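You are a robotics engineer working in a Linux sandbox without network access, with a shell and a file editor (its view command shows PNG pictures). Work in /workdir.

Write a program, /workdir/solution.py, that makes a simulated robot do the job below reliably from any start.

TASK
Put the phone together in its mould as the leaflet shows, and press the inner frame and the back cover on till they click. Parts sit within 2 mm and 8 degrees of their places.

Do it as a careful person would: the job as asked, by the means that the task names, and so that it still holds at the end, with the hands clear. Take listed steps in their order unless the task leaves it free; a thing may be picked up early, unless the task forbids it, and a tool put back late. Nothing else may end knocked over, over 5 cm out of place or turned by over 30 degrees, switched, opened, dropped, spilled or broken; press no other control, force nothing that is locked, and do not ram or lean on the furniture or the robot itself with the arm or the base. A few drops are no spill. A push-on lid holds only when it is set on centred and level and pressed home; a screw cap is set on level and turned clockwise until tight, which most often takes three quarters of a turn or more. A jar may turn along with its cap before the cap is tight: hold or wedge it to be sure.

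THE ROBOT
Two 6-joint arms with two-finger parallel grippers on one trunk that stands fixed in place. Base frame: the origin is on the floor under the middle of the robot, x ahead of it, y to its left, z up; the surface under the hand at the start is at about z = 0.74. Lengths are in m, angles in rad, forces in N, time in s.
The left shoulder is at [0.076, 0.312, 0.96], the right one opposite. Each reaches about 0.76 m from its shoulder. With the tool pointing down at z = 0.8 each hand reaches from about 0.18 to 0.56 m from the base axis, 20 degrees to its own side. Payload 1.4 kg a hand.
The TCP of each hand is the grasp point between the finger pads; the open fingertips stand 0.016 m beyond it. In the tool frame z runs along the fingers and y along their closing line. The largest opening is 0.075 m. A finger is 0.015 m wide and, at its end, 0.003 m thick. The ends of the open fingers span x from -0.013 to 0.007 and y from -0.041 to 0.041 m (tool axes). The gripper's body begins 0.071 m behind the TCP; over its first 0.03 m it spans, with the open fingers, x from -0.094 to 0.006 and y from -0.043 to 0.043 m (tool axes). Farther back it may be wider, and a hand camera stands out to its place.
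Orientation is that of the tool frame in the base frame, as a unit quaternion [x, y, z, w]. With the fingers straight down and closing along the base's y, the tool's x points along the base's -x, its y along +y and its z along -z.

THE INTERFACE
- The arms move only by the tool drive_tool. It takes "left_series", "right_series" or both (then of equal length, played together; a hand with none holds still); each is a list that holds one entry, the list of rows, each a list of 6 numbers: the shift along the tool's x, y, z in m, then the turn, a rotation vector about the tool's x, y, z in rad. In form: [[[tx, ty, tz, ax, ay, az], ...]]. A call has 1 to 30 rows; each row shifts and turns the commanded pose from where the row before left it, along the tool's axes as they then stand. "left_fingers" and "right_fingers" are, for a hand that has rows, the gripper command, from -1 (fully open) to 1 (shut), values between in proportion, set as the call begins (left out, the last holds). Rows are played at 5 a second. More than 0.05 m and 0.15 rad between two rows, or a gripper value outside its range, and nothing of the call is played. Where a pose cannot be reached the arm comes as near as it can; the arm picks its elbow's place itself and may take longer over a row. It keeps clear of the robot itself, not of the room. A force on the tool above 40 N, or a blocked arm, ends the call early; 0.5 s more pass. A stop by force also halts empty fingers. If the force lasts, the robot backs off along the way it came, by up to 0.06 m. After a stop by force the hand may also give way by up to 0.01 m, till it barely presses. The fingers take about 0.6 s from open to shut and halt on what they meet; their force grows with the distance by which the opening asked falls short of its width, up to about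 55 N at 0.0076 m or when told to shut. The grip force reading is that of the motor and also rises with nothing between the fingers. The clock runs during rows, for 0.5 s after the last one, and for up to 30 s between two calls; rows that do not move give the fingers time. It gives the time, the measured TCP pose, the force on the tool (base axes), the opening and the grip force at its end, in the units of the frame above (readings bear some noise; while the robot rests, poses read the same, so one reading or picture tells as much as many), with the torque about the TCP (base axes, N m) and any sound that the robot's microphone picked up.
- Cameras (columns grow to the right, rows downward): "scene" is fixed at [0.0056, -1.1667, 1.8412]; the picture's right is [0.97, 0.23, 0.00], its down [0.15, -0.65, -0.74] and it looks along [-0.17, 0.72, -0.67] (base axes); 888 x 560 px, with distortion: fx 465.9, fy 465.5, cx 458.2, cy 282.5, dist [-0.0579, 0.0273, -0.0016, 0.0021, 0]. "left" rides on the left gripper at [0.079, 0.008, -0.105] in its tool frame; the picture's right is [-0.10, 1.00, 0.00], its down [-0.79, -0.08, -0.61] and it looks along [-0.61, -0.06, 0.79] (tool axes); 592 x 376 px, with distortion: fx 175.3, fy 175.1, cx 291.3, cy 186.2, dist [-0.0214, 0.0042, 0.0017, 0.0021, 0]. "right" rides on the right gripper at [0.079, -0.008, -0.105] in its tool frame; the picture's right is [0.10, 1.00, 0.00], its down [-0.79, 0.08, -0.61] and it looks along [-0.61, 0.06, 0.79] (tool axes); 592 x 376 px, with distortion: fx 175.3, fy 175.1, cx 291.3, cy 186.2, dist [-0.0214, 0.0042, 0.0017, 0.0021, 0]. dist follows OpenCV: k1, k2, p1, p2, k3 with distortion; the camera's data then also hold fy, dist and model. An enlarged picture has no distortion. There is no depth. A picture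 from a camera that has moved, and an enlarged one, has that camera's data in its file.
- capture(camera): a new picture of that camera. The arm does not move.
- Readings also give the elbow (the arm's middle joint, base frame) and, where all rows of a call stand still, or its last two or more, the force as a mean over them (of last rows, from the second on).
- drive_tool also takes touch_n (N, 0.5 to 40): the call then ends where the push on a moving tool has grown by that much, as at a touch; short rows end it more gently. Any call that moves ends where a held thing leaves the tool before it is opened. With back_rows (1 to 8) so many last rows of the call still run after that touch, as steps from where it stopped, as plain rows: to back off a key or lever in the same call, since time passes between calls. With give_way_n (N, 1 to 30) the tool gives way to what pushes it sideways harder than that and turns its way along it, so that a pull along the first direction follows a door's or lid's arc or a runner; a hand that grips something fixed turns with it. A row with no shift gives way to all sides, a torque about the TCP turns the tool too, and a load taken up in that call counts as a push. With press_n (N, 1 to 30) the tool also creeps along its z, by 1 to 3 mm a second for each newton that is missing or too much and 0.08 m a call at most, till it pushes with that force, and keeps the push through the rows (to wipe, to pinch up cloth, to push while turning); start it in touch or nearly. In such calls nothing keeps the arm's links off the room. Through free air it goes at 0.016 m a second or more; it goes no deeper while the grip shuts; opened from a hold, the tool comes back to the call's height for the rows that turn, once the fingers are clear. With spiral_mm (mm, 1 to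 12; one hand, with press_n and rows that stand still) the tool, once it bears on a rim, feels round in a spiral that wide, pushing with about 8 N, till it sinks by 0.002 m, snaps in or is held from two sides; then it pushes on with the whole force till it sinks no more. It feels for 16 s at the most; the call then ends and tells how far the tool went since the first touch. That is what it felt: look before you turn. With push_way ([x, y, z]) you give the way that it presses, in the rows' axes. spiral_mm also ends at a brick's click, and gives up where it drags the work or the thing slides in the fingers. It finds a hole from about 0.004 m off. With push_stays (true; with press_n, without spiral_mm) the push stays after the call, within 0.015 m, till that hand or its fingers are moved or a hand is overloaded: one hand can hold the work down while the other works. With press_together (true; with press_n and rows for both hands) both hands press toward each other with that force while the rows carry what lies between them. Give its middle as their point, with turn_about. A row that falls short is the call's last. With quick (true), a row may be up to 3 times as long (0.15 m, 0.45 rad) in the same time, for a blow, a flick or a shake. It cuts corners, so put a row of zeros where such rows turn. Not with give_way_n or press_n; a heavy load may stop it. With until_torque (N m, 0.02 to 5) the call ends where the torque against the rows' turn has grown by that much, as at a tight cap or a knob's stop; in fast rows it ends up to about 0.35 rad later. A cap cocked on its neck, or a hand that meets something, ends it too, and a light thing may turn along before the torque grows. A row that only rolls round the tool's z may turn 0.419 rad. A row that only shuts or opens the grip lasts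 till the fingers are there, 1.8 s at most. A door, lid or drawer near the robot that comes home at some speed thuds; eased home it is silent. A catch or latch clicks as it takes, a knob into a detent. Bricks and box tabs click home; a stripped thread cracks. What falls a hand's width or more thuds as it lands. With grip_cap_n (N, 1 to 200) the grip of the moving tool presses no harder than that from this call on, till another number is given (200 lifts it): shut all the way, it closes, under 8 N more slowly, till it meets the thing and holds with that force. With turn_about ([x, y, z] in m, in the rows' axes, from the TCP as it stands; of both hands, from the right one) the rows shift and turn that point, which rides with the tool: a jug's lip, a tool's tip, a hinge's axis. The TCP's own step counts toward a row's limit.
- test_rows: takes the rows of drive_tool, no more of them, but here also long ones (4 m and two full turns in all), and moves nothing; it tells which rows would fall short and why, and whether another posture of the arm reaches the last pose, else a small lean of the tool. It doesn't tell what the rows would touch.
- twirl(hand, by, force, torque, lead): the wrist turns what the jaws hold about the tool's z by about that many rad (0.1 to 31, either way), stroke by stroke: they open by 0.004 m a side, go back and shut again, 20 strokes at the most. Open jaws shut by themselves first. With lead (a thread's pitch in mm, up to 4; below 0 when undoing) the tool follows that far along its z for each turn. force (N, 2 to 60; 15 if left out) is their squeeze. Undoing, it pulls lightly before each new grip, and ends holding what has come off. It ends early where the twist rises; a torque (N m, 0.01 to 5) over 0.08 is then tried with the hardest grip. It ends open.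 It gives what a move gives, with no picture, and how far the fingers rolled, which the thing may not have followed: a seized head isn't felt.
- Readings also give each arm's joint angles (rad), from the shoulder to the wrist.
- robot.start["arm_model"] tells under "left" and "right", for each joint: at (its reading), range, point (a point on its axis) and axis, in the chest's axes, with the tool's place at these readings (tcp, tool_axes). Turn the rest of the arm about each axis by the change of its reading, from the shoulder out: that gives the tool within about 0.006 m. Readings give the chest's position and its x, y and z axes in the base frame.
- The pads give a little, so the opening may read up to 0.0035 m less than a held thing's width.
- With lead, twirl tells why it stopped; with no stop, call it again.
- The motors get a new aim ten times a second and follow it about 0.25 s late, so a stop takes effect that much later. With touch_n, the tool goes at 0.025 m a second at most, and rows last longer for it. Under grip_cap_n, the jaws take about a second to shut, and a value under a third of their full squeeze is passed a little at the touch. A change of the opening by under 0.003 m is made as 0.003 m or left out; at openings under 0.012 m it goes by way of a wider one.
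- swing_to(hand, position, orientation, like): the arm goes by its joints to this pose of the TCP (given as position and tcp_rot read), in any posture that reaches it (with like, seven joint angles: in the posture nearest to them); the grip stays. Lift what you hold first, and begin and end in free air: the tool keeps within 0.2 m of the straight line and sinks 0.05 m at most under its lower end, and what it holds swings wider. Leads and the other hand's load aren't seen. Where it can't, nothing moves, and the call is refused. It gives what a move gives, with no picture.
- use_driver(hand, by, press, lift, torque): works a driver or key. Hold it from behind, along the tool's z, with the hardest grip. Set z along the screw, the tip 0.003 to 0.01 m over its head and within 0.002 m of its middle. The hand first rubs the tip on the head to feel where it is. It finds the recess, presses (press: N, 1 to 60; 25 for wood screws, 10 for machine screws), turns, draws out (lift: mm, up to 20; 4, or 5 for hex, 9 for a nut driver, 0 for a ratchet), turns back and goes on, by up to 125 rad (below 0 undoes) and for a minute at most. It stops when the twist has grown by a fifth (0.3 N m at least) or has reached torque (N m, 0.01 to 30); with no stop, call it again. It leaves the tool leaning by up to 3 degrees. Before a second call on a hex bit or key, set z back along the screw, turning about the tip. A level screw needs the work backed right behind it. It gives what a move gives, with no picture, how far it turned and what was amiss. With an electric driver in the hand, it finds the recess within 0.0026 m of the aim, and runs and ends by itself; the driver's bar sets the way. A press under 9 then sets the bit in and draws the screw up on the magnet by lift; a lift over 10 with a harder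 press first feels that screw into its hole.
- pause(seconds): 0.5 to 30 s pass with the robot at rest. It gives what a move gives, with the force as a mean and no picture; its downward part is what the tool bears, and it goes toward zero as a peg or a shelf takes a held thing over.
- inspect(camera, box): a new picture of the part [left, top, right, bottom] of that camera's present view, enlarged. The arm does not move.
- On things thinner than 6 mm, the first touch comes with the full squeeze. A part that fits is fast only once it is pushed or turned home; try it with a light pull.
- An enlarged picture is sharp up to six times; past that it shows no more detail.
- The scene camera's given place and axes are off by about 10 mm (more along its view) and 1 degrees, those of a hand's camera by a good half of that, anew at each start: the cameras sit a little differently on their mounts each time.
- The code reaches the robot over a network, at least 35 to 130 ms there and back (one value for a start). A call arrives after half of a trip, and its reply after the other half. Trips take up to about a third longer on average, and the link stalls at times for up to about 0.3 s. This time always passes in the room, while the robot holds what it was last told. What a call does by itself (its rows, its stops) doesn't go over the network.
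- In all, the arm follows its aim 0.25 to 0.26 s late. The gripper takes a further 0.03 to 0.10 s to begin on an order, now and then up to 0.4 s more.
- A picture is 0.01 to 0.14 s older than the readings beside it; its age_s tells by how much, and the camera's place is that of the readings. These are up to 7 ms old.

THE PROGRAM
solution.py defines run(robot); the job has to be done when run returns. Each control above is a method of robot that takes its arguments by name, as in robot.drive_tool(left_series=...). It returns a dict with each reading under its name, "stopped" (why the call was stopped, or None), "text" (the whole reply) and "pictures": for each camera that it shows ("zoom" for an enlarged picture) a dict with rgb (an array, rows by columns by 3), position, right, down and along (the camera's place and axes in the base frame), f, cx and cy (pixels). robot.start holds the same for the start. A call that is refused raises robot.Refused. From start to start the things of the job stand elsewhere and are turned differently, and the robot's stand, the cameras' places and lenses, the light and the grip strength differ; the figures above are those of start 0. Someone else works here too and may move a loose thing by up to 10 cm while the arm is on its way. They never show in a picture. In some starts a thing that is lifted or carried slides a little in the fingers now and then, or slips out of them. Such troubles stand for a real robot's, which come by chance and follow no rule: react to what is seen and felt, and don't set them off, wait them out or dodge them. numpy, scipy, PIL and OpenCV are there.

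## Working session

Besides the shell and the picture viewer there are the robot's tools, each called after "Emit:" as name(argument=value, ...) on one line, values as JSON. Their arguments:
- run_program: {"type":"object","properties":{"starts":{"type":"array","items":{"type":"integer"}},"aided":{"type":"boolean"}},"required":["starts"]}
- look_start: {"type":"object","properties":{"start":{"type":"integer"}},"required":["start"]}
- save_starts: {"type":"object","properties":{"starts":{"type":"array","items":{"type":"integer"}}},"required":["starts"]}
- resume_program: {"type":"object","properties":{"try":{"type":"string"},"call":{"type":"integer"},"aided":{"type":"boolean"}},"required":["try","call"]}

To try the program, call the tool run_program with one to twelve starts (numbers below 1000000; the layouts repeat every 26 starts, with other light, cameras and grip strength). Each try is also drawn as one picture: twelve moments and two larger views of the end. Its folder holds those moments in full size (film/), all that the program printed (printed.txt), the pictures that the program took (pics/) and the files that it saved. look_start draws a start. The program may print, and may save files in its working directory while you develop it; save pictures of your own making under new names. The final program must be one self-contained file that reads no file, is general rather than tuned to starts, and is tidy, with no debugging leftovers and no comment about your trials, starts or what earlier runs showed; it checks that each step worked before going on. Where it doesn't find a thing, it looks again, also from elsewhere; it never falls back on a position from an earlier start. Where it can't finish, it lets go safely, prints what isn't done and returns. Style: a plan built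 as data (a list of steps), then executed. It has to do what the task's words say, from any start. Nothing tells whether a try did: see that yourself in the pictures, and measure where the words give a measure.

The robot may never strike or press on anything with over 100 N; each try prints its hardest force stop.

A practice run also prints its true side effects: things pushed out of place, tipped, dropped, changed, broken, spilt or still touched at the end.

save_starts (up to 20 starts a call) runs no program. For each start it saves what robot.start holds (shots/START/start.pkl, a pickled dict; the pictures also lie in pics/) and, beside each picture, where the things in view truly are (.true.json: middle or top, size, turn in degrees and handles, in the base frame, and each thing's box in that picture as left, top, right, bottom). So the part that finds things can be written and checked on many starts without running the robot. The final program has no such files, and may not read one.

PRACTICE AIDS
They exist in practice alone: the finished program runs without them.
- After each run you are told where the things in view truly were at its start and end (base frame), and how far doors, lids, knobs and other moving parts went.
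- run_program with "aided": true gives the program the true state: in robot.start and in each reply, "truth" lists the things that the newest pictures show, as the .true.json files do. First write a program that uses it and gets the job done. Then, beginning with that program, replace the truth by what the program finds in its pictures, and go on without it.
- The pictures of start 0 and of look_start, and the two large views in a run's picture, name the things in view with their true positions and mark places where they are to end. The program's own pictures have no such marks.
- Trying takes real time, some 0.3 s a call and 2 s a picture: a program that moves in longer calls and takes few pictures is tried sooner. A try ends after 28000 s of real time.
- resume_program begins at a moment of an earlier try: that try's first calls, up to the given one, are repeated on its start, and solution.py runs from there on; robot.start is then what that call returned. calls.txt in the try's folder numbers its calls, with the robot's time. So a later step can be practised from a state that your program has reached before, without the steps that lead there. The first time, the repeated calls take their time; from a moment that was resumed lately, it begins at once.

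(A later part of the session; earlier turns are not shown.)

```bash
cd /workdir; cat src/40_arm.py src/50_bench.py
```

```text
# ---------------------------------------------------------------- one arm with its camera

class Trouble(Exception):
    """A step has not gone as it should; the text tells how."""


class Arm:
    """Moves by joint angles. Each joint sticks till its aim leads it by some slack, which is learnt on the way."""
    STIFFNESS = np.array([80, 80, 80, 10, 10, 10]) * 1000.0    # N mm / rad
    SLIP = np.array([0.18, 0.22, 0.22, 0.15, 0.15, 0.15]) * DEG
    SQUEEZE = (6, 25)
    SUBSETS = np.array(list(itertools.product((False, True), repeat=6)))[1:]

    def __init__(self, robot, side, work):
        self.robot, self.side = robot, side
        self.chain = Chain(robot.start, side)
        self.errors = Errors(self.chain, work)
        self.mount, self.lens = camera_mount(side), robot.start["pictures"][side]
        self.slack = np.outer((-1, 1), (0.35, 0.9, 0.6, 0.6, 0.45, 0.4)) * DEG
        self.read(robot.start)
        self.aim, self.sounds, self.sighted = self.q, [], False

    # -- readings

    def read(self, reply):
        T = pose(1000 * np.array(reply[self.side + "_position"]))
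        T[:3, :3] = Rotation.from_quat(reply[self.side + "_tcp_rot"]).as_matrix()
        angles = np.array(reply[self.side + "_joint angles"])[Chain.JOINTS]
        solved = self.chain.solve(T, angles)
        self.q = angles if solved is None else solved
        self.opening = 1000 * reply[self.side + "_grip_width"]
        self.reply = reply

    @property
    def at(self):
        """The joint readings without their play."""
        return self.q + self.errors.slop(self.q - self.aim)

    @property
    def tool(self):
        return self.errors.tool(self.at)

    @property
    def tip(self):
        return carry(self.tool, (0, 0, TIP))

    def room(self, T):
        return self.chain.room(self.errors.posture(T))

    def within_reach(self, T):
        """The pose T, leaning outward about the fingertips as far as it takes to be in reach."""
        tip = carry(T, (0, 0, TIP))
        out = tip - carry(inv(self.errors.frame()), self.chain.points[0])
        axis = unit(np.cross(out, (0, 0, 1)))
        leaning = (about(T, tip, axis * tilt) for tilt in np.arange(0, 40, 1.5) * DEG)
        return next((S for S in leaning if self.room(S) > 0), T)

    # -- moving

    def drive(self, aims, **options):
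        """Plays aims for the joints, one a row."""
        rows, last = [], self.chain.forward(self.aim)
        for aim in aims:
            target = self.chain.forward(aim)
            step = twist(inv(last) @ target)
            count = int(max(np.linalg.norm(step[:3]) / 45, np.linalg.norm(step[3:]) / 0.14)) + 1
            stations = [last @ pose(*(step * k / count).reshape(2, 3)) for k in range(count + 1)]
            rows += [(twist(inv(a) @ b) / (1000, 1000, 1000, 1, 1, 1)).tolist() for a, b in zip(stations, stations[1:])]
            last = target
        for first in range(0, len(rows), 30):
            self.read(self.robot.drive_tool(**{self.side + "_series": [rows[first:first + 30]]}, **options))
            self.sounds += [self.reply["heard"]] if self.reply.get("heard") else []
            if self.reply["stopped"]:
                reason = self.reply["stopped"]
                self.take_aim(self.q)
                raise Trouble(f"the {self.side} arm was stopped: {reason}")
        self.aim = aims[-1]

    def take_aim(self, aim):
        """Sets the aim afresh, where rows only add to it."""
        T = self.chain.forward(aim)
        self.read(self.robot.swing_to(hand=self.side, position=(T[:3, 3] / 1000).tolist(),
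                                      orientation=Rotation.from_matrix(T[:3, :3]).as_quat().tolist(),
                                      like=np.insert(aim, 2, 0).tolist()))
        self.aim = aim

    def follow(self, postures, extra=0.0, **options):
        """Leads the joints through postures and leaves them in the middle of their slack."""
        start = here = self.at
        lead, ways, aims = self.aim - start, np.zeros(6), []
        for q in postures:
            ways = np.where(np.abs(q - here) > 1e-5, np.sign(q - here), ways)
            lead = np.where(ways, self.slack[(ways > 0).astype(int), range(6)] + ways * extra, lead)
            aims.append(q + lead)
            here = q
        rest = np.where(ways, here + self.slack.mean(0), self.aim)
        self.drive(aims + aims[-1:] + [rest], **options)
        slid = (self.at - start) * ways > 0.1 * DEG
        for j in np.flatnonzero(slid & (np.sign(here - start) == ways)):
            side = int(ways[j] > 0)
            self.slack[side, j] += 0.5 * np.clip(aims[-1][j] - self.at[j] - self.slack[side, j], -DEG / 2, DEG / 2)
        return slid

    def path(self, start, goal, step):
        """Postures from one to another, with the tool's height changing evenly."""
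        ends = [self.chain.forward(q) for q in (start, goal)]
        change = twist(inv(ends[0]) @ ends[1])
        count = int(max(np.linalg.norm(change[:3]) / step, np.abs(goal - start).max() / 0.11)) + 1
        postures = []
        for share in np.arange(1, count) / count:
            q = start + share * (goal - start)
            T = self.chain.forward(q)
            T[2, 3] = ends[0][2, 3] + share * (ends[1][2, 3] - ends[0][2, 3])
            level = self.chain.solve(T, q)
            postures.append(q if level is None else level)
        return postures + [goal]

    def go(self, *poses, step=25.0, **options):
        """Moves the tool through poses in the work frame."""
        postures = [self.at]
        for T in poses:
            goal = self.errors.posture(T)
            if self.chain.room(goal) < -0.1:
                raise Trouble(f"the {self.side} arm cannot reach {T[:3, 3].round()}")
            postures += self.path(postures[-1], goal, step)
        last = postures[-1] - postures[-2]
        ease = [postures[-1] - share * last for share in (0.4, 0.12)] if step > 8 else []
        self.follow(postures[1:-1] + ease + postures[-1:], **options)

    def miss(self, goal, held):
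        """The shift and turn, in the axes of goal, that bring a frame that rides with the tool onto goal."""
        return -twist(inv(goal) @ self.tool @ held)

    def settle(self, goal, held, tolerance, tries=14):
        """Nudges as few joints as will do till a frame that rides with the tool lies within tolerance of goal."""
        extra = np.zeros(6)
        for _ in range(tries):
            miss = self.miss(goal, held) / tolerance
            if np.abs(miss).max() <= 1:
                return True
            at = self.at
            slopes = np.array([twist(inv(goal) @ self.errors.tool(at + e) @ held) for e in 1e-4 * np.eye(6)]).T
            slopes = (slopes / np.array(tolerance)[:, None] + miss[:, None]) / 1e-4
            options = []
            for joints in self.SUBSETS:
                turns = np.zeros(6)
                turns[joints] = np.linalg.lstsq(slopes[:, joints], miss, rcond=None)[0]
                left = np.abs(miss - slopes @ turns)
                scatter = ((slopes * self.SLIP * joints) ** 2).sum(1)
                options.append((np.log(left ** 2 + scatter + 1).sum() + 20 * (left - 0.7).clip(0).sum(), turns))
            turns = min(options, key=lambda option: option[0])[1]
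            count = int(np.abs(turns).max() / DEG) + 1
            slid = self.follow([at + turns * (k + 1) / count for k in range(count)], extra)
            extra = np.where(slid, 0, extra + 0.1 * DEG * (turns != 0))
        return np.abs(self.miss(goal, held) / tolerance).max() <= 1

    def push(self, point, forces):
        """From a touch, bears down on a point with one force after the other till something snaps, and eases off."""
        q, self.sounds = self.q, []
        T, slopes = self.chain.with_slopes(q + self.errors.offsets(q, self.errors.x))
        down = np.array([0, 0, -1.0])
        give = slopes.T @ np.r_[down, np.cross(carry(self.errors.frame(), point) - T[:3, 3], down)] / self.STIFFNESS
        rest, last = q + self.slack.mean(0), 0
        for force in forces:
            self.drive([rest + give * f for f in (*np.linspace(last, force, 5)[1:], force, force)])
            last = force
            if self.sounds:
                break
        self.drive([rest + give * f for f in np.linspace(last, 0, 6)[1:]])
        return any("snap" in sound or "click" in sound for sound in self.sounds)

    def fingers(self, opening):
        if abs(opening - self.opening) > 0.5:
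            self.drive([self.aim], **{self.side + "_fingers": 1 - 2 * opening / WIDEST}, grip_cap_n=200)

    def grip(self):
        """Shuts the fingers gently, then firmly."""
        for force in self.SQUEEZE:
            self.drive([self.aim], **{self.side + "_fingers": 1}, grip_cap_n=force)

    # -- looking

    def picture(self, points, margin=4):
        """An enlarged picture of points in the camera's frame, as far as they are in view."""
        height, width = self.lens["rgb"].shape[:2]
        size = np.array([width, height])
        uv = (self.lens["cx"], self.lens["cy"]) + self.lens["f"] * points[:, :2] / points[:, 2:].clip(1)
        low, high = (uv.min(0) - margin).clip(0, size), (uv.max(0) + margin).clip(0, size)
        half = size / 2 * np.clip(((high - low) / size).max(), 1 / 6, 1)
        middle = ((low + high) / 2).clip(half, size - half)
        box = np.rint(np.r_[middle - half, middle + half]).astype(int).tolist()
        return Picture(self.robot.inspect(camera=self.side, box=box)["pictures"]["zoom"])

    def in_view(self, points):
        """Which points in the camera's frame the picture shows."""
        height, width = self.lens["rgb"].shape[:2]
        within = np.abs(points[:, :2]) * self.lens["f"] < points[:, 2:] * (width / 2, height / 2)
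        return within.all(1) & ~hidden(points, np.zeros(3), self.solids)

    @property
    def solids(self):
        return placed(hand_solids(self.opening), inv(self.mount))

    def calibrate(self):
        """Finds how the camera sits from where it sees the fingers."""
        found = Fit(inv(camera_mount(self.side)), doubt=covariance([5, 5, 5, 0.008, 0.008, 0.008]))
        for opening in (WIDEST, 36):
            self.fingers(opening)
            model, prior = finger_edges(self.opening), found
            sight = Sight([self.picture(carry(prior.T, model.corners[:, 0]), 20 if opening > 50 else 4)], np.eye(4), [])
            if opening > 50:
                starts = [sight.search(model, pose((0, 0, depth)) @ prior.T, 13, cell=1) for depth in range(-12, 13, 4)]
                found = max((sight.fit(model, T, prior.doubt, (2.5, 1.5, 0.8, 0.5), prior.T) for T in starts),
                            key=lambda f: f.count)
            else:
                found = sight.fit(model, prior.T, prior.doubt, (0.8, 0.5, 0.4))
            if found.share < 0.6:
                return False
        self.mount = inv(found.T)
        return True



# ---------------------------------------------------------------- the bench as the cameras see it

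def raised(T, height):
    return pose((0, 0, height)) @ T


def levelled(T, z):
    return flat(*T[:2, 3], z, yaw_of(T))


def narrowing(reach, least=0.4):
    """The reaches for a fit that begins with this one."""
    return [*np.geomspace(max(reach, 0.8), least, int(np.log(max(reach, 0.8) / least) / 0.45) + 2), least]


class Bench:
    """Keeps track of the arms, the mould and the parts."""
    TRANSIT = 21.0    # the height at which the fingertips pass over everything on the mat

    def __init__(self, robot):
        self.robot, self.belief = robot, Belief()
        self.poses = self.belief.poses
        self.belief.put("mat", np.eye(4), np.zeros(6))
        self.mats = self.find_mats()
        self.arms = [Arm(robot, side, self.mats[0]) for side in ("right", "left")]
        self.active, self.mould_known, self.was_low = None, False, False
        self.loose, self.fitted, self.stands = set(), set(), {}
        self.held, self.in_hand = None, None    # the part in the active hand and its pose in the tool's frame

    @property
    def mould(self):
        return self.poses["mould"]

    def seat(self, part):
        return self.mould @ part.seat

    def over_mould(self, point, margin=0.0):
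        return self.mould_known and (np.abs(carry(inv(self.mould), point)[:2]) < (75 + margin, 34 + margin)).all()

    def part_solids(self, without=None):
        poses = {**{part: self.seat(part) for part in self.fitted}, **{part: self.poses[part] for part in self.loose}}
        return [part.solid @ inv(T) for part, T in poses.items() if part is not without]

    def obstacles(self, without=None):
        return GROUND + list(self.stands.values()) + placed(WALLS + GUIDES, self.mould) + self.part_solids(without)

    # -- taking bearings

    def find_mats(self):
        """Rough work frames from the first pictures, the likeliest first."""
        found = []
        for name, data in self.robot.start["pictures"].items():
            eye = from_axes([data["right"], data["down"], data["along"]], 1000 * np.array(data["position"]))
            solids = [] if name == "scene" else placed(hand_solids(WIDEST), inv(camera_mount(name)))
            found.append(Sight([Picture(data)], inv(eye), solids).locate(
                MAT_EDGE, MAT_PAINT, np.array([450.0, 0]), 420, 740 - TABLE, np.arange(-np.pi, 0, 3 * DEG), 0.08)[0])
        return [f.T for f in sorted(found, key=lambda f: -f.share)]

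    def acquire(self, arm):
        """Finds the mat with this arm's camera, and how that camera sits."""
        known, calibrated = [other.errors.frame() for other in self.arms if other.sighted], False
        for point, frame in itertools.product(((0, 0), (70, -40), (-70, -40), (0, 60)), known + self.mats):
            arm.errors = Errors(arm.chain, frame)
            arm.go(self.viewpoint(arm, point, 150))
            calibrated = calibrated or arm.calibrate()
            arm.fingers(WIDEST)
            eye = inv(arm.tool @ arm.mount)
            sight = Sight([arm.picture(carry(eye, area(-330, 330, -220, 220, MAT)))], eye, arm.solids)
            rough = sight.locate(MAT_EDGE, MAT_PAINT, np.zeros(2), 150, 0, np.arange(-20, 21) * DEG, 0.12)[0].T
            starts = [rough @ pose((x, y, 0)) for x in range(-70, 71, 35) for y in (-35, 0, 35)] + [np.eye(4)]
            found = max((sight.fit(MAT_EDGE, T, [30, 30, 10, 0.04, 0.04, 0.1], narrowing(25, 0.8), grain=0.5)
                         for T in starts), key=lambda f: f.count)
            if calibrated and found.share > 0.85 and found.count > 150:
                arm.errors, arm.sighted = Errors(arm.chain, levelled(frame @ found.T, frame[2, 3])), True
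                self.belief.reset(arm, Errors.DOUBT)
                self.belief.expect(arm, "mat")
                self.belief.learn(arm, "mat", arm.mount @ eye @ found.T, found.doubt)
                return
        raise Trouble("the mat was not found")

    def unhidden(self, model, T, eye, without=None):
        """What of a model at T neither the guides nor the parts hide from the eye."""
        points = carry(T, model.seen_from(carry(inv(T), eye)))
        guides = placed(GUIDES, self.mould) if self.mould_known else []
        return model[~hidden(points, eye, guides, -0.3) & ~hidden(points, eye, self.part_solids(without), 0.7)]

    def observe(self, sight, thing, model, reach, grain=0.1, share=0.5, search=True):
        """Corrects the belief and the sight by a thing that shows within reach of where it is due, if it does."""
        arm, T = self.active, self.poses[thing]
        model = self.unhidden(model, T, sight.eye, thing)
        if len(model.cues) < 12:
            return False
        doubt, start = self.belief.expect(arm, thing), T
        if search:
            spread = np.sqrt(np.diag(doubt))
            reach = max(3 * spread[:3].max(), reach)
            start = sight.search(model, T, reach, 3 * spread[5], max(reach / 8, 0.3))
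            reach = min(reach / 2, 0.5 + model.radius / 20, 2.5)
        found = sight.fit(model, start, doubt, narrowing(reach, 0.45), T, grain)
        if found.share < share or found.count < min(len(model.cues) / 4, 30):
            return False
        self.belief.learn(arm, thing, arm.mount @ sight.T @ found.T, found.doubt)
        sight.T = inv(arm.tool @ arm.mount)
        return True

    def sight(self, model, T, details):
        """Pictures of as much of a model as is in view, and of some sets of points enlarged."""
        arm = self.active
        eye, solids = inv(arm.tool @ arm.mount), arm.solids
        if self.held:
            solids = solids + placed([hull(self.held.box(0.8))], inv(arm.mount) @ self.in_hand)
        points = carry(eye @ T, model.corners[:, 0])
        points = points[arm.in_view(points)]
        if len(points) < 25:
            raise Trouble("the camera has nothing to take its bearings from")
        return Sight([arm.picture(p, 6) for p in [points] + [carry(eye, d) for d in details]], eye, solids)

    def look(self, *details, target=None, reach=2.0):
        """Takes the active hand's bearings from the mould or the mat, and from a part that lies within reach of its pose."""
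        arm = self.active
        self.belief.blur(arm, arm.errors.drift(arm.q))
        middle = self.poses[target][:3, 3] if target else arm.tip
        by_mould = self.over_mould(middle, 17) and arm.tip[2] < 80
        if target:
            details = [carry(self.poses[target], target.box(reach + 2))]
        if self.mould_known:
            low = by_mould and arm.tip[2] < self.TRANSIT - 6
            self.belief.blur("mould", np.array([1, 1, 0, 0, 0, 0.007]) * (0.3 if low or self.was_low else 0.02))
            self.was_low = low
        if by_mould:
            sight = self.sight(MOULD, self.mould, details)
            if not self.observe(sight, "mould", MOULD, 5):
                self.mould_known = False
                raise Trouble("the mould is not where it was")
            self.observe(sight, "mould", CHASSIS, 0.7, search=False)
            self.observe(sight, "mat", MAT_EDGE, 1, 0.5, 0.7, search=False)
        else:
            sight = self.sight(MAT_EDGE, np.eye(4), details)
            if not self.observe(sight, "mat", MAT_EDGE, 5, 0.5):
                raise Trouble("the mat was not made out")
            if self.mould_known:
                self.observe(sight, "mould", MOULD, 2, 0.2, 0.65)
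            self.observe(sight, "mat", RULER, 1.2, 0.2, 0.7, search=False)
        if target:
            self.belief.blur(target, (0.1, 0.1, 0, 0, 0, 0.002))
            if not self.observe(sight, target, target.marks if self.over_mould(middle) else target.edges, reach, 0.15):
                raise Trouble(f"the {target.name} is not where it was")
        sight.solids = arm.solids
        return sight

    def suppose(self, part, T, shift, height, tilt, turn):
        """Starts afresh on a part's pose, with these doubts."""
        self.belief.put(part, T, [shift, shift, height, tilt, tilt, turn if part.symmetry else 0])

    # -- getting about

    def use(self, arm):
        if arm is not self.active:
            self.park()
            self.active = arm
        if not arm.sighted:
            self.acquire(arm)
        return arm

    def park(self):
        arm, self.active = self.active, None
        if arm:
            if arm.sighted:
                self.rise(arm, 70)
            rest = arm.chain.solve(pose((250, np.sign(arm.chain.points[0, 1]) * 440, 970)) @ DOWN)
            arm.follow(arm.path(arm.at, rest, 40))

    def rise(self, arm, height):
        """Straight up, till the fingertips are at least at this height."""
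        if arm.tip[2] < height - 3:
            first = [raised(arm.tool, k) for k in (1.5, 4, 8) if arm.tip[2] + k < min(height - 2, 18)]
            arm.go(*map(arm.within_reach, first + [raised(arm.tool, height - arm.tip[2])]), step=15)

    def travel(self, goal):
        """Up, across and down to a tool pose."""
        arm = self.active
        tip = carry(goal, (0, 0, TIP))
        if np.linalg.norm(tip[:2] - arm.tip[:2]) > 6 or np.linalg.norm(twist(inv(goal) @ arm.tool)[3:]) > 0.1:
            self.rise(arm, self.TRANSIT)
            arm.go(arm.within_reach(raised(goal, max(self.TRANSIT - tip[2], 0))))
            if tip[2] >= self.TRANSIT - 3:
                return
        arm.go(goal, step=7)

    def viewpoint(self, arm, point, height):
        """A tool pose with the fingertips at about this height from which the camera has a clear view of a point."""
        axis = carry(inv(arm.errors.frame()), arm.chain.points[0])[:2]
        out = np.array(point[:2]) - axis
        distance = np.clip(np.linalg.norm(out) - 0.38 * (height + 121) + 79, 200, 420)
        tilt = max(np.arctan2(np.linalg.norm(out) - distance + 79, height + 121) - 21 * DEG, 0)
        above = flat(*(axis + unit(out) * distance), height + TIP, np.arctan2(out[1], out[0]))
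        return arm.within_reach(above @ pose(turn=(0, -0.8 * tilt, 0)) @ DOWN)

    def nearest_arm(self, point):
        frame = next((arm.errors.frame() for arm in self.arms if arm.sighted), self.mats[0])
        return min(self.arms, key=lambda arm: np.linalg.norm((carry(frame, (*point[:2], 0)) - arm.chain.points[0])[:2])
                   - 40 * (arm is self.active))

    # -- finding things

    def survey(self, x, y):
        """A sight of the bench round a point, with that point. It also finds the mould, if that is wanted and there."""
        arm = self.active if self.held else self.use(self.nearest_arm((x, y)))
        self.travel(self.viewpoint(arm, (x, y), 150))
        if not self.held:
            arm.fingers(WIDEST)
        sight = self.look(*[area(x, x + 115 * a, y, y + 125 * b, PEDESTAL, 2) for a, b in CORNERS])
        if not self.mould_known:
            self.spot_mould(sight, np.array([x, y], float))
        return sight, np.array([x, y], float)

    def spot_mould(self, sight, middle):
        fits, doubt = [], [10, 10, 1, 0.005, 0.005, 0.1]
        rough = sight.locate(PLATE, PLATE_PAINT, middle, 170, 0, np.arange(-np.pi / 2, np.pi / 2, 2 * DEG), 0.3)[0].T
        for T in (rough, rough @ flat(0, 0, 0, np.pi)):
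            T = sight.fit(MOULD, T, doubt, narrowing(5, 0.8)).T
            fits.append(sight.fit(MOULD + CHASSIS, T, doubt, (0.7, 0.5, 0.4)))
        if "mould" in self.poses:
            best = max(fits, key=lambda f: np.cos(yaw_of(f.T) - yaw_of(self.mould)))
        else:
            best = max(fits, key=lambda f: f.count)
        if best.count > 150:
            self.belief.put("mould", levelled(best.T, 0), [3, 3, 0, 0, 0, 0.02])
            self.mould_known = self.observe(sight, "mould", MOULD, 2, 0.2, 0.6)

    def find_mould(self):
        for spot in ((0, 0), (-90, -30), (90, -30), (0, 70), (0, -90)):
            if not self.mould_known:
                self.survey(*spot)
        if not self.mould_known:
            raise Trouble("the mould was not found")

    def candidates(self, part, surveys, turn):
        """Where the part may lie, away from the other parts, the likeliest first."""
        model, found, others = part.edges, [], self.part_solids(part)
        scale = np.clip(30 / model.radius, 0.5, 1.8)
        step, turn = 1.5 / scale / model.radius, min(turn, np.pi / part.symmetry) if part.symmetry else 0
        yaws = yaw_of(self.mould) + np.arange(-turn, turn + step / 2, step)
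        paint = part.paint + [(BLUE, ring(part.size[0] + 7, part.size[1] + 7, 0))]
        for (sight, middle), corner in itertools.product(surveys, CORNERS):
            found += [(sight, f) for f in sight.locate(model, paint, middle + 60 * np.array(corner), 62, PEDESTAL, yaws, scale)]
        found = [(sight, f) for sight, f in found if not others or not lift_over(f.T[None, :3, 3], others, 2, 0)]
        fits, doubt = [], [3, 3, 0.5, 0.005, 0.005, 0.05 if part.symmetry else 1e-4]
        for sight, rough in sorted(found, key=lambda pair: -pair[1].share)[:8]:
            start = sight.search(model, rough.T, 1 / scale + 1, 2 * doubt[5], 0.3)
            fine = sight.fit(model, start, doubt, narrowing(1), rough.T)
            fits.append(Fit(fine.T, (rough.share + fine.share) / 2))
        return sorted(fits, key=lambda f: -f.share)

    def find(self, parts, *rounds):
        """Looks for parts from one set of spots after the other. Gives those that were not found."""
        missing, surveys = sorted(parts, key=lambda part: -np.prod(part.size)), []
        for spots in rounds:
            surveys += [self.survey(*spot) for spot in spots]
            self.find_mould()
            for turn in (12 * DEG, np.pi):
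                for part in missing:
                    found = self.candidates(part, surveys, turn)
                    if found and found[0].share > 0.58:
                        self.suppose(part, levelled(found[0].T, PEDESTAL), 1.5, 0, 0, 0.04)
                        self.loose.add(part)
                missing = [part for part in missing if part not in self.loose]
            if not missing:
                break
        return missing

    def examine(self, part, reach):
        """Measures a part from two sides."""
        middle = self.poses[part][:3, 3]
        if not self.active or np.linalg.norm(self.active.tip[:2] - middle[:2]) > max(part.size) / 2 + 8:
            self.travel(self.viewpoint(self.use(self.nearest_arm(middle)), middle, self.TRANSIT + 10))
        arm = self.active
        self.rise(arm, self.TRANSIT)
        arm.fingers(WIDEST)
        first = unit(self.look(target=part, reach=reach).eye - middle)

        def worth(T):
            eye, marks = T @ arm.mount, part.marks.thinned(30)
            shown = self.unhidden(marks, self.poses[part], eye[:3, 3], part).corners[:, 0]
            share = arm.in_view(carry(inv(eye) @ self.poses[part], shown)).sum() / len(marks.cues)
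            ray = unit(eye[:3, 3] - middle)
            return share * ray[2] * min(np.linalg.norm(ray - first), 0.45) * (arm.room(T) > 0.03)
        ways = [(70 * np.cos(a), 70 * np.sin(a), 0) for a in np.arange(0, 360, 30) * DEG]
        self.travel(max((pose(way) @ arm.tool for way in ways), key=worth))
        self.look(target=part, reach=reach / 2)
        return self.poses[part]
```

```bash
cd /workdir; cat src/60_job.py src/90_dev.py; cat dev/build.py
```

```text
# ---------------------------------------------------------------- handling the parts

@dataclass
class Grip:
    """In a part's frame: spot, level between the fingertips with y across the jaws, and the tool's pose there."""
    spot: np.ndarray
    tool: np.ndarray
    width: float
    depth: float
    cost: float
    arm: Arm = None


def leaning(pitch, roll=0.0, width=0.0):
    """A tool pose over the origin that leans forward and aside, with no fingertip ending above it."""
    return (pose((8 * np.sin(pitch), 0, FRONT * np.sin(pitch) - width / 2 * abs(np.sin(roll))), (roll, 0, 0))
            @ pose(turn=(0, -pitch, 0)) @ pose((0, 0, TIP)) @ DOWN)


def grips(part):
    """All ways of taking a part, each with how awkward it is."""
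    for (rank, (x, y, *size, low, top)), quarter in itertools.product(enumerate(part.holds), range(4)):
        length, width = size[quarter % 2], size[1 - quarter % 2]
        if width > WIDEST - 4.5 or rank and quarter % 2 == 0:
            continue
        for pitch, roll in itertools.product(range(0, 37, 3), (0, -2, 2, -4, 4) if width > 50 else (0,)):
            lean = leaning(pitch * DEG, roll * DEG, width)
            for share in np.linspace(-0.4, 0.4, 9):
                spot = flat(x, y, low, quarter * np.pi / 2) @ pose((share * length, 0, 0))
                cost = 0.12 * pitch + 0.5 * abs(roll) + 6 * abs(share) + (width > 69) + 4 * rank
                yield Grip(spot, spot @ lean, width, top - low, cost)


class Hands(Bench):
    HOVER = 2.6    # how far above its seat a part is let go, if the fingers have room
    SPARE = 4.0    # the least by which the fingers open wider than a part that they go for

    def lift_at_seat(self, part, tool, width, solids):
        """How far above its seat the fingers can open round a part. tool: their pose in the part's frame."""
        return max(lift_over(carry(self.seat(part) @ tool, finger_points(width, width + 2.5)), solids, 0.6, 0.6), self.HOVER)

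    def lying(self, part):
        """The pose of a loose part without its tilt."""
        return levelled(self.poses[part], self.poses[part][2, 3])

    def lift_at_part(self, part, grip, spare, solids):
        points = finger_points(grip.width, min(grip.width + spare, WIDEST))
        return lift_over(carry(self.lying(part) @ grip.tool, points), solids, 0.5, 0.35)

    def choose_grip(self, part):
        options, solids = [], self.obstacles(part)
        for grip in grips(part):
            lift = self.lift_at_part(part, grip, self.SPARE, solids)
            if grip.depth - lift > 0.6:
                grip.spot, grip.tool = raised(grip.spot, lift), raised(grip.tool, lift)
                grip.cost += 4 * lift + self.lift_at_seat(part, grip.tool, grip.width, solids)
                options.append(grip)
        best = Grip(None, None, 0, 0, np.inf)
        for grip, arm in itertools.product(sorted(options, key=lambda grip: grip.cost), self.arms):
            if grip.cost >= best.cost:
                break
            room = np.inf
            for T, height in itertools.product((self.lying(part), self.seat(part)), (15, 0)):
                room = min(room, arm.room(raised(T @ grip.tool, height))) if room > 0.03 else room
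            cost = grip.cost + 8 * max(0.25 - room, 0) + 0.3 * (arm is not self.active)
            if room > 0.03 and cost < best.cost:
                best = replace(grip, cost=cost, arm=arm)
        if not best.arm:
            raise Trouble(f"the {part.name} is out of reach")
        return best

    def pick(self, part, grip):
        arm, tips, solids = self.use(grip.arm), inv(grip.tool) @ grip.spot, self.obstacles(part)
        self.travel(raised(self.lying(part) @ grip.tool, self.TRANSIT - (self.lying(part) @ grip.spot)[2, 3]))
        spare = next((s for s in (10, 7) if self.lift_at_part(part, grip, s + 3, solids) < 0.1), self.SPARE)
        arm.fingers(min(grip.width + spare, WIDEST))
        self.look(target=part, reach=5)
        tolerance = np.array([0.7, 0.6, 0.3, min(0.6 / (grip.width + 5), 1.5 * DEG), 1.5 * DEG, min(1.5 / grip.width, 1.5 * DEG)])
        for height in (7, 0):
            goal = raised(self.lying(part) @ grip.spot, height)
            arm.go(goal @ inv(tips), step=4)
            arm.settle(goal, tips, tolerance * (2 if height else 1))
            self.look(target=part)
        for _ in range(8):
            goal = self.lying(part) @ grip.spot
            if np.abs(arm.miss(goal, tips) / tolerance).max() < 1.4:
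                break
            arm.settle(goal, tips, tolerance)
            self.look(target=part)
        T = self.poses[part]
        arm.grip()
        if abs(arm.opening - grip.width + 0.6) > 1.5:
            raise Trouble(f"the fingers did not shut on the {part.name}")
        self.suppose(part, T, 1.5, 0.05, 0.01, 0.04)
        self.look(target=part, reach=3)
        self.held, self.in_hand = part, inv(arm.tool) @ self.poses[part]
        self.loose.remove(part)
        self.rise(arm, self.TRANSIT)
        self.see_held()

    def see_held(self):
        """Takes bearings, and makes sure of how the part sits in the fingers."""
        arm, part = self.active, self.held
        sight = self.look(carry(arm.tool @ self.in_hand, part.box(3)))
        T = arm.tool @ self.in_hand
        doubt = [1, 1, 0.02, 0.003, 0.003, 0.02 if part.symmetry else 1e-4]
        found = sight.fit(part.edges, sight.search(part.edges, T, 2, 0, 0.3), doubt, narrowing(0.8), T)
        if found.share < 0.4:
            raise Trouble(f"the {part.name} has slipped")
        return found

    def place(self, grip):
        arm, part = self.active, self.held
        self.travel(raised(self.seat(part), self.TRANSIT - (part.seat @ grip.spot)[2, 3]) @ inv(self.in_hand))
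        self.see_held()
        height = self.lift_at_seat(part, inv(self.in_hand), grip.width, self.obstacles(part))
        tolerance = np.r_[0.25, 0.25, 0.6, np.clip(1.2 / np.array(part.size[1::-1]), 0.4 * DEG, 2 * DEG),
                          np.clip(0.4 / max(part.size), 0.2 * DEG, 2 * DEG)]
        for above in (4, 0):
            goal = raised(self.seat(part), height + above)
            arm.go(goal @ inv(self.in_hand), step=2 + above / 2)
            arm.settle(goal, self.in_hand, tolerance * (1 + above / 2))
            self.see_held()
        for _ in range(10):
            goal = raised(self.seat(part), height)
            if np.abs(arm.miss(goal, self.in_hand) / tolerance).max() < 1.5:
                break
            arm.settle(goal, self.in_hand, tolerance)
            self.see_held()
        arm.fingers(np.ceil(grip.width + 2))
        self.held = None
        self.fitted.add(part)

    def offset(self, part):
        """Measures a part in the mould: its pose relative to its seat."""
        self.suppose(part, self.seat(part), 1, 1, min(2 / min(part.size[:2]), 0.15), min(1 / max(part.size), 0.06))
        T = self.examine(part, 3)
        return inv(self.seat(part)) @ T

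    def press(self, part):
        options = []
        for arm, quarter, pitch in itertools.product(self.arms, (0, 2), range(0, 31, 3)):
            T = flat(0, 0, part.size[2], quarter * np.pi / 2) @ leaning(pitch * DEG)
            room = min(arm.room(raised(self.seat(part) @ T, height)) for height in (0, 12))
            options.append((0.12 * pitch + 8 * max(0.35 - room, 0) + 0.3 * (arm is not self.active) + 99 * (room < 0), arm, T))
        _, arm, T = min(options, key=lambda option: option[0])
        self.use(arm)
        self.travel(raised(self.seat(part) @ T, 13))
        arm.fingers(part.size[1] - 4.5)
        for _ in range(3):
            self.look()
            goal = raised(self.seat(part) @ T, 4)
            if np.abs(arm.miss(goal, np.eye(4))[:3]).max() < 0.8:
                break
            arm.go(goal, step=3)
            arm.settle(goal, np.eye(4), np.array([0.6, 0.6, 0.6, 0.015, 0.03, 0.02]))
        arm.go(raised(self.seat(part) @ T, 0.5), step=1.5)
        snapped = arm.push(carry(self.seat(part), (0, 0, part.size[2])), (16, 24, 30, 36))
        self.rise(arm, self.TRANSIT)
        return snapped


def run(robot):
    bench = Hands(robot)
    for arm in bench.arms:
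        arm.take_aim(arm.q)
        bench.active = arm
        bench.park()
    parts = INNER_PARTS + [FRAME, COVER]
    bench.find(parts, [(0, 0), (-140, 0), (140, 0)])
    for part in parts:
        try:
            grip = bench.choose_grip(part)
            bench.pick(part, grip)
            bench.place(grip)
            bench.offset(part)
            if part in (FRAME, COVER):
                bench.press(part)
                bench.offset(part)
        except Trouble:
            bench.held = None
            bench.active.fingers(min(bench.active.opening + 5, WIDEST))
            bench.rise(bench.active, 21)
            bench.find_mould()
    bench.park()



import pickle, time, traceback, copy, base64, zlib
np.set_printoptions(precision=2, suppress=True, linewidth=220)
D6 = np.array([1, 1, 1, 1 / DEG, 1 / DEG, 1 / DEG])
LOG, LOOKS, CALLS, FITS, BENCH, PENDING = [], [], [0], [None], [None], []


def show(w):
    if isinstance(w, (float, np.floating)):
        return "%.2f" % w
    if isinstance(w, np.ndarray) and w.shape == (6,):
        return "[" + " ".join("%.2f" % v for v in w * D6) + "]"
    if isinstance(w, (list, tuple)):
        return "(" + " ".join(show(v) for v in w) + ")"
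    if isinstance(w, Part):
        return w.name
    return str(w)


def note(*words):
    LOG.append(" ".join(show(w) for w in words))
    with open("log.txt", "a") as f:
        f.write(LOG[-1] + "\n")


def around(cls, name):
    def deco(f):
        if hasattr(cls, name):
            inner = getattr(cls, name)
            setattr(cls, name, lambda self, *a, **k: f(lambda: inner(self, *a, **k), self, *a, **k))
    return deco


@around(Sight, "fit")
def _(call, self, model, *a, **k):
    found = call()
    FITS[0] = (model, found, self.T.copy())
    return found


@around(Bench, "__init__")
def _(call, self, robot):
    BENCH[0] = self
    call()


@around(Bench, "sight")
def _(call, self, *a):
    sight, arm = call(), self.active
    LOOKS.append(dict(T=sight.T.copy(), solids=sight.solids, pictures=[
        dict(f=p.f, cx=p.centre[0], cy=p.centre[1], png=cv2.imencode(".jpg", p.rgb.astype(np.uint8), [cv2.IMWRITE_JPEG_QUALITY, 96, cv2.IMWRITE_JPEG_SAMPLING_FACTOR, cv2.IMWRITE_JPEG_SAMPLING_FACTOR_444])[1]) for p in sight.pictures],
        mount=arm.mount, side=arm.side, opening=arm.opening, q=arm.q, aim=arm.aim, held=self.held and self.held.name, in_hand=self.in_hand,
        fits=[], fitted=[p.name for p in self.fitted], call=CALLS[0]))
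    return sight


def keep_fit(name, ok=True):
    if FITS[0] and LOOKS:
        model, found, eye = FITS[0]
        LOOKS[-1]["fits"].append(dict(name=name, ok=ok, model={k: v.astype(np.float32) if v.dtype == float else v for k, v in vars(model).items()} if name not in ("mat", "mould") else None,
                                      found=vars(found), eye=eye))


@around(Bench, "observe")
def _(call, self, sight, thing, model, *a, **k):
    FITS[0] = None
    before = self.poses[thing]
    ok = call()
    name = "rul" if model is RULER else "cha" if model is CHASSIS else show(thing)[:3]
    if FITS[0]:
        keep_fit(show(thing), ok)
        f = FITS[0][1]
        PENDING.append("%s%s %.2f/%d" % ("" if ok else "!", name, f.share, f.count) + (" " + show(twist(self.poses[thing] if ok else f.T)) if isinstance(thing, Part) else ""))
    return ok


@around(Bench, "look")
def _(call, self, *a, **k):
    arm = self.active
    before, mould = arm.tip, self.poses.get("mould")
    PENDING.clear()
    try:
        return call()
    finally:
        moved = np.linalg.norm((self.mould - mould)[:2, 3]) if mould is not None else 0
        if LOOKS:
            LOOKS[-1].update(tool=arm.tool, mould=self.poses.get("mould"))
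        note(f"  L{len(LOOKS) - 1}{arm.side[0]} t{arm.reply['time_s']:.0f} c{CALLS[0]} tip", arm.tip.round(1), "d", (arm.tip - before).round(1), *PENDING, "mould moved %.1f" % moved if moved > .3 else "")


@around(Bench, "acquire")
def _(call, self, arm):
    call()
    note("acquire", arm.side, twist(inv(camera_mount(arm.side)) @ arm.mount), twist(arm.errors.frame()), "c", CALLS[0])


@around(Bench, "spot_mould")
def _(call, self, *a):
    call()
    note("MOULD", self.mould_known, twist(self.mould) if self.mould_known else "")


@around(Bench, "candidates")
def _(call, self, part, surveys, turn):
    found = call()
    note("cand", part, [(f.share, *f.T[:2, 3], yaw_of(f.T) / DEG) for f in found[:3]])
    return found


@around(Hands, "choose_grip")
def _(call, self, part):
    t = time.process_time()
    grip = call()
    lean = twist(inv(grip.spot) @ grip.tool @ DOWN) * D6
    note("PICK", part, grip.arm.side, "spot", twist(grip.spot), "roll/pitch", lean[3:5].round(0), "cost", grip.cost, "cpu", time.process_time() - t, "c", CALLS[0])
    self.dev_grip = (part, grip)
    return grip


@around(Arm, "grip")
def _(call, self):
    b = BENCH[0]
    part, grip = b.dev_grip
    miss = -self.miss(b.lying(part) @ grip.spot, inv(grip.tool) @ grip.spot)
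    call()
    note("  CLOSED at", miss, "opening", self.opening, "of", grip.width, "force", self.reply[self.side + "_gripper_force"])


@around(Arm, "fingers")
def _(call, self, opening):
    b = BENCH[0]
    if b.held and b.active is self:
        note("  RELEASE", b.held, -self.miss(b.seat(b.held), b.in_hand), "c", CALLS[0])
    call()


@around(Arm, "settle")
def _(call, self, *a, **k):
    t, c = self.reply["time_s"], CALLS[0]
    ok = call()
    if not ok:
        note("  settle failed", self.reply["time_s"] - t, CALLS[0] - c, self.miss(*a[:2]))
    return ok


@around(Arm, "push")
def _(call, self, *a):
    c = CALLS[0]
    ok = call()
    note("  PUSH", ok, self.sounds, "calls", CALLS[0] - c)
    return ok


@around(Hands, "see_held")
def _(call, self, *a, **k):
    before = self.in_hand
    try:
        return call()
    finally:
        if self.held and FITS[0]:
            f, arm = FITS[0][1], self.active
            keep_fit("held")
            note("     held %.2f/%d" % (f.share, f.count), arm.opening, "moved", twist(inv(arm.tool @ before) @ f.T), "to seat", twist(inv(self.seat(self.held)) @ arm.tool @ self.in_hand))


@around(Hands, "pick")
def _(call, self, part, grip):
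    call()
    note("  IN HAND", twist(inv(grip.spot) @ inv(self.in_hand) @ inv(grip.tool) @ grip.spot))


@around(Hands, "offset")
def _(call, self, part):
    T = call()
    sd = np.sqrt(np.diag(self.belief.P[self.belief.slots[part], self.belief.slots[part]]))
    note("  OFFSET", part, twist(T), "sd", sd[2:].round(3), "c", CALLS[0])
    return T


def trouble_init(self, text):
    Exception.__init__(self, text)
    note("TROUBLE", text, "c", CALLS[0])


Trouble.__init__ = trouble_init


class Counting:
    def __init__(self, robot):
        self.robot, self.start, self.Refused = robot, robot.start, robot.Refused

    def __getattr__(self, name):
        def call(**arguments):
            CALLS[0] += 1
            reply = getattr(self.robot, name)(**arguments)
            if reply.get("heard"):
                note("  HEARD", reply["heard"], "c", CALLS[0])
            return reply
        return call


def all_parts():
    return {p.name: p for p in INNER_PARTS + [FRAME, COVER]}


class Saver(pickle.Pickler):
    def persistent_id(self, x):
        if isinstance(x, Counting):
            return "robot"
        if isinstance(x, Part):
            return "part:" + x.name
        if isinstance(x, type) and globals().get(x.__name__) is x and x.__module__ == Part.__module__:
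            return "class:" + x.__name__


def save_state(bench, tag=""):
    for arm in bench.arms:
        arm.reply = {k: v for k, v in arm.reply.items() if k != "pictures"}
        arm.lens = dict(arm.lens, rgb=np.zeros(arm.lens["rgb"].shape[:2] + (0,), np.uint8))
    with open(f"state_{CALLS[0]}.pkl", "wb") as f:
        Saver(f, 2).dump(bench)
    note("STATE", tag, CALLS[0])


@around(Hands, "choose_grip")
def _(call, self, part):
    save_state(self, part.name)
    return call()


def load_state(robot, data, calls):
    import io

    class Loader(pickle.Unpickler):
        def persistent_load(self, x):
            return robot if x == "robot" else all_parts()[x[5:]] if x.startswith("part:") else globals()[x[6:]]
    CALLS[0] = calls
    BENCH[0] = Loader(io.BytesIO(zlib.decompress(base64.b64decode(data)))).load()
    return BENCH[0]


STATE, plain_run, EXPERIMENT = None, run, None


def run(robot):
    robot = Counting(robot)
    try:
        if STATE:
            EXPERIMENT(load_state(robot, *STATE))
        else:
            plain_run(robot)
    except Exception:
        note(traceback.format_exc())
    finally:
        note("END calls", CALLS[0], "cpu", time.process_time())
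        pickle.dump(LOOKS, open("looks.pkl", "wb"))
        print("\n".join(l[:90] for l in LOG if l.startswith(("TROUBLE", "Traceback")))[-400:])
"""build.py [exp.py] [run call] : builds solution.py for development"""
import sys,glob,base64,zlib
a=sys.argv[1:]
s=''.join(open(f).read() for f in sorted(glob.glob('/workdir/src/*.py')))
if a and a[0].endswith('.py'): s+='\n\n'+open(a.pop(0)).read()
if a:
    d=open(glob.glob(f'/workdir/runs/{a[0]}*/state_{a[1]}.pkl')[0],'rb').read()
    s+=f'\nSTATE = ({base64.b64encode(zlib.compress(d))!r}, {a[1]})\n'
open('/workdir/solution.py','w').write(s)
compile(s,'solution.py','exec')
print(len(s))
```

```bash
cd /workdir; cat exp/e5.py; echo ------; cat exp/e6.py; echo -----; cat dev/v.py; cat dev/plan.py; cat dev/common.py
```

```text
def bestq(ch, r, h):
    a = np.array(r[h + '_joint angles'])[ch.JOINTS]
    T, J = ch.with_slopes(a)
    m = np.r_[1000 * np.array(r[h + '_position']) - T[:3, 3], cv2.Rodrigues(Rotation.from_quat(r[h + '_tcp_rot']).as_matrix() @ T[:3, :3].T)[0].ravel()]
    w = np.r_[[1 / .1] * 3, [1 / .0007] * 3]
    return a + np.linalg.lstsq(np.r_[J * w[:, None], np.eye(6) / .0006], np.r_[m * w, np.zeros(6)], rcond=None)[0]


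def plain_run(robot):
    rng = np.random.default_rng(int(robot.start["left_position"][0] * 1e4))
    arms = [Arm(robot, s, np.eye(4)) for s in ("right", "left")]
    log = []
    U = np.array((1000, 1000, 1000, 1, 1, 1))
    for a in arms:
        a.take_aim(a.q)
        a.cmd = a.chain.forward(a.q)

    def play(tag, seqs, **info):
        series = {}
        for a, aims in zip(arms, seqs):
            rows = []
            for q in aims:
                row = (twist(inv(a.cmd) @ a.chain.forward(q)) / U).round(4)
                a.cmd = a.cmd @ pose(*(row * U).reshape(2, 3))
                rows.append(row.tolist())
            series[a.side + "_series"] = [rows]
            a.aim = aims[-1]
        r = robot.drive_tool(**series)
        before = [a.q for a in arms]
        for a in arms:
            a.q = bestq(a.chain, r, a.side)
        log.append((tag, np.array(seqs), dict(info, before=before, after=[a.q for a in arms]), {k: v for k, v in r.items() if k not in ("pictures", "text")}))

    try:
        for (r, pitch) in ((370, 0), (465, 10), (480, 6)):
            q0 = []
            for a in arms:
                s = np.sign(a.chain.points[0, 1])
                q0.append(a.chain.solve(flat(60 + r * np.cos(.2), s * (300 - r * np.sin(.2)), 810, -s * 0.2) @ pose(turn=(0, -pitch * DEG, 0)) @ DOWN))
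            play("go", [np.linspace(a.aim, q, 16)[1:] for a, q in zip(arms, q0)], q0=q0)
            slack = np.array([0.2, 0.8, 0.45, 0.6, 0.5, 0.25]) * DEG
            for rep in range(80):
                seqs, infos = [], []
                n, rest = rng.choice([2, 5]), rng.integers(2)
                for a, q in zip(arms, q0):
                    way = rng.choice([-1, 1], 6) * (rng.random(6) < (1 if rep % 4 == 0 else 0.35))
                    goal = np.where(way, q + rng.uniform(-.3, .3, 6) * DEG, a.q)
                    far = np.where(way > 0, np.minimum(goal - 0.6 * DEG, a.q), np.maximum(goal + 0.6 * DEG, a.q))
                    back, end = np.where(way, far - way * slack, goal), goal + way * slack
                    seqs.append([(a.aim + back) / 2, back, back] + list(np.linspace(back, end, n + 1)[1:]) + [end] + [goal] * rest)
                    infos.append((way, goal, end))
                play("try", seqs, infos=infos, n=n, rest=rest, r=r)
    finally:
        pickle.dump((log, {k: v for k, v in robot.start.items() if k != "pictures"}), open("ex.pkl", "wb"))
------
def bestq(ch, r, h):
    a = np.array(r[h + '_joint angles'])[ch.JOINTS]
    T, J = ch.with_slopes(a)
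    m = np.r_[1000 * np.array(r[h + '_position']) - T[:3, 3], cv2.Rodrigues(Rotation.from_quat(r[h + '_tcp_rot']).as_matrix() @ T[:3, :3].T)[0].ravel()]
    w = np.r_[[1 / .1] * 3, [1 / .0007] * 3]
    return a + np.linalg.lstsq(np.r_[J * w[:, None], np.eye(6) / .0006], np.r_[m * w, np.zeros(6)], rcond=None)[0]


def plain_run(robot):
    rng = np.random.default_rng(int(robot.start["left_position"][0] * 1e4))
    arms = [Arm(robot, s, np.eye(4)) for s in ("right", "left")]
    log = []
    U = np.array((1000, 1000, 1000, 1, 1, 1))
    for a in arms:
        a.take_aim(a.q)
        a.cmd = a.chain.forward(a.q)

    def play(tag, seqs, **info):
        series = {}
        for a, aims in zip(arms, seqs):
            rows = []
            for q in aims:
                row = (twist(inv(a.cmd) @ a.chain.forward(q)) / U).round(4)
                a.cmd = a.cmd @ pose(*(row * U).reshape(2, 3))
                rows.append(row.tolist())
            series[a.side + "_series"] = [rows]
            a.aim = aims[-1]
        r = robot.drive_tool(**series)
        before = [a.q for a in arms]
        for a in arms:
            a.q = bestq(a.chain, r, a.side)
        log.append((tag, np.array(seqs), dict(info, before=before, after=[a.q for a in arms]), {k: v for k, v in r.items() if k not in ("pictures", "text")}))

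    SLACK = np.array([0.33, 1.0, 0.44, 0.56, 0.56, 0.38]) * DEG
    V = dict(a=(8, (1, 0), 1), b=(8, (1, .5, 0), 1), c=(8, (1, .75, .5, .25, 0), 1), d=(8, (1, .7, .45, .25, .1, .03, 0), 1),
             e=(14, (1, .75, .5, .25, 0), 1.6), f=(14, (1, .7, .45, .25, .1, .03, 0), 1.6), g=(8, np.linspace(1, 0, 13), 1), h=(5, (1, .6, .25, 0), .7))
    try:
        for (r, pitch) in ((430, 0), (490, 10)):
            q0 = []
            for a in arms:
                s = np.sign(a.chain.points[0, 1])
                q0.append(a.chain.solve(flat(60 + r * np.cos(.2), s * (300 - r * np.sin(.2)), 810, -s * 0.2) @ pose(turn=(0, -pitch * DEG, 0)) @ DOWN))
            play("go", [np.linspace(a.aim, q, 16)[1:] for a, q in zip(arms, q0)], q0=q0)
            for rep in range(14):
              for name, (h, shares, k) in V.items():
                seqs, infos = [], []
                for a, q in zip(arms, q0):
                    goal = q + rng.uniform(-.1, .1, 6) * DEG
                    S = a.chain.with_slopes(goal)[1][:3]
                    way = np.array([0, 0, -0.7, 0, 0.6, 0.5]) * DEG * k
                    way[[0, 1, 3]] = np.linalg.solve(S[:, [0, 1, 3]], (0, 0, h) - S @ way)
                    lead = np.sign(way) * SLACK
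                    seqs.append([a.q + lead, (a.q + goal + way) / 2 + lead, goal + way + lead, goal + way + lead] + [goal + way * u - lead for u in shares] + [goal - lead, goal])
                    infos.append((way, goal))
                play("try", seqs, infos=infos, name=name, r=r)
    finally:
        pickle.dump((log, {k: v for k, v in robot.start.items() if k != "pictures"}), open("ex.pkl", "wb"))
-----
"""v.py run k1 k2 ... : close-ups of looks (k = last picture, k.i picture i)"""
from common import *
PARTS={p.name:p for p in INNER_PARTS+[FRAME,COVER]}
def load(run):
    L=pickle.load(open(glob.glob(f'runs/{run}*/looks.pkl')[0] if not run.endswith('pkl') else run,'rb'))
    return L
def pics(l): return [Picture(dict(p,rgb=cv2.imdecode(p['png'],1))) for p in l['pictures']]
if __name__=='__main__':
    ims=[];plain='-p' in sys.argv;K=2 if '-2' in sys.argv else 1
    for a in [a for a in sys.argv[1:] if a[0]!='-']:
        if '_' in a: L=load(a);continue
        k,_,i=a.partition('.');l=L[int(k)];p=pics(l)[int(i or -1)]
        im=cv2.resize(p.rgb.astype(np.uint8),None,fx=K,fy=K,interpolation=cv2.INTER_CUBIC)
        if not plain:
            for q in l['fits']:
                if q['model']: draw(p,Edges(**q['model']),q['eye']@q['found']['T'],(),(255,0,0),im,K)
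                elif i=='0': draw(p,MAT_EDGE if q['name']=='mat' else MOULD,q['eye']@q['found']['T'],l['solids'],(0,255,0),im,K)
        cv2.putText(im,a,(3,16),0,.6,(255,255,0),2);ims.append(im)
    sheet(ims,'pics/a.png',3 if K==1 else 2)
"""offline test of the grip planner on the true layouts"""
from common import *
import json
class R: pass
P=dict(zip([p.name for p in INNER_PARTS+[FRAME,COVER]],[(150,-55,3),(-140,-55,-4),(140,5,6),(200,5,-2),(205,-80,-4),(205,-40,3),(-140,5,0),(-200,-55,6),(0,108,3),(-148,105,0),(148,105,0)]))
L={4:(393,-65,-90),8:(393,-15,-90),24:(443,-65,-90),17:(443,-15,-90),0:(443,85,-90),2:(443,135,-90),9:(493,-15,-90),20:(493,35,-90),6:(493,85,-90),18:(493,135,-90),3:(430,338,-45)}
for s in ([int(a) for a in sys.argv[1:]] or L):
    r=R();r.start=pickle.load(open(f'shots/{s}/start.pkl','rb'));x,y,a=L[s]
    W=flat(x,y,753,a*DEG)@pose((0,20,0))
    Bench.find_mats=lambda self:[W]
    b=Hands(r);b.belief.put('mould',flat(0,-20,0),np.zeros(6));b.mould_known=True
    for p in INNER_PARTS+[FRAME,COVER]:
        u,v,w=P[p.name];b.suppose(p,flat(u,v-20,-3,w*DEG),1,0,0,0);b.loose.add(p)
    print('start',s,L[s])
    for p in INNER_PARTS+[FRAME,COVER]:
        t=time.time()
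        try:
            g=b.choose_grip(p);lean=twist(inv(g.spot)@g.tool@DOWN)*D6
            rooms=[g.arm.room(raised(T@g.tool,h)) for T in (b.lying(p),b.seat(p)) for h in (0,15)]
            print('  %-15s %s q%4.0f xy %5.1f %5.1f z %.1f roll %2.0f pitch %3.0f hover %.1f cost %.1f room %.2f %.2f cpu %.1f'%(p.name,g.arm.side[0],yaw_of(g.spot)/DEG,*g.spot[:3,3],lean[3],-lean[4],b.lift_at_seat(p,g.tool,g.width,b.obstacles(p)),g.cost,min(rooms[:2]),min(rooms[2:]),time.time()-t))
            b.active=g.arm
        except Trouble as e: print('  ',e,time.time()-t)
        b.loose.remove(p);b.fitted.add(p)
import glob,pickle,sys,time,os
os.chdir('/workdir')
import numpy as np
np.set_printoptions(precision=2,suppress=True,linewidth=220)
def source(upto=89): return ''.join(open(f).read() for f in sorted(glob.glob('/workdir/src/*.py')) if int(f.split('/')[-1][:2])<=upto)
exec(compile(source(),'src','exec'),globals())
def read_cam(c): return from_axes([c['right'],c['down'],c['along']],1000*np.array(c['position']))
def loadex(path,pre=''):
    V={}
    log,mv=pickle.load(open(path,'rb'))
    for tag,P,r in log:
        c=r['pictures']['zoom'];c['reply']={k:v for k,v in r.items() if k not in('pictures','text')}
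        V.setdefault(pre+tag,[]).append(c)
    return V
def draw(p,model,T,solids=(),col=(255,0,0),im=None,k=2):
    if im is None: im=cv2.resize(p.rgb.astype(np.uint8),None,fx=k,fy=k,interpolation=cv2.INTER_CUBIC)
    P=carry(T,model.seen_from(inv(T)[:3,3]));P=P[~hidden(P,np.zeros(3),solids)&p.shows(P)]
    for u in p.project(P):
        cv2.circle(im,tuple(np.rint(((u+.5)*k-.5)*16).astype(int).tolist()),14,col,-1,cv2.LINE_AA,4)
    return im
def sheet(ims,out,cols=3):
    h=max(i.shape[0] for i in ims);w=max(i.shape[1] for i in ims);W=np.zeros((h*((len(ims)+cols-1)//cols),w*cols,3),np.uint8)
    for k,i in enumerate(ims): W[k//cols*h:k//cols*h+i.shape[0],k%cols*w:k%cols*w+i.shape[1]]=np.nan_to_num(i).clip(0,255)
    cv2.imwrite(out,W[...,::-1])
D6=np.array([1,1,1,1/DEG,1/DEG,1/DEG])
```

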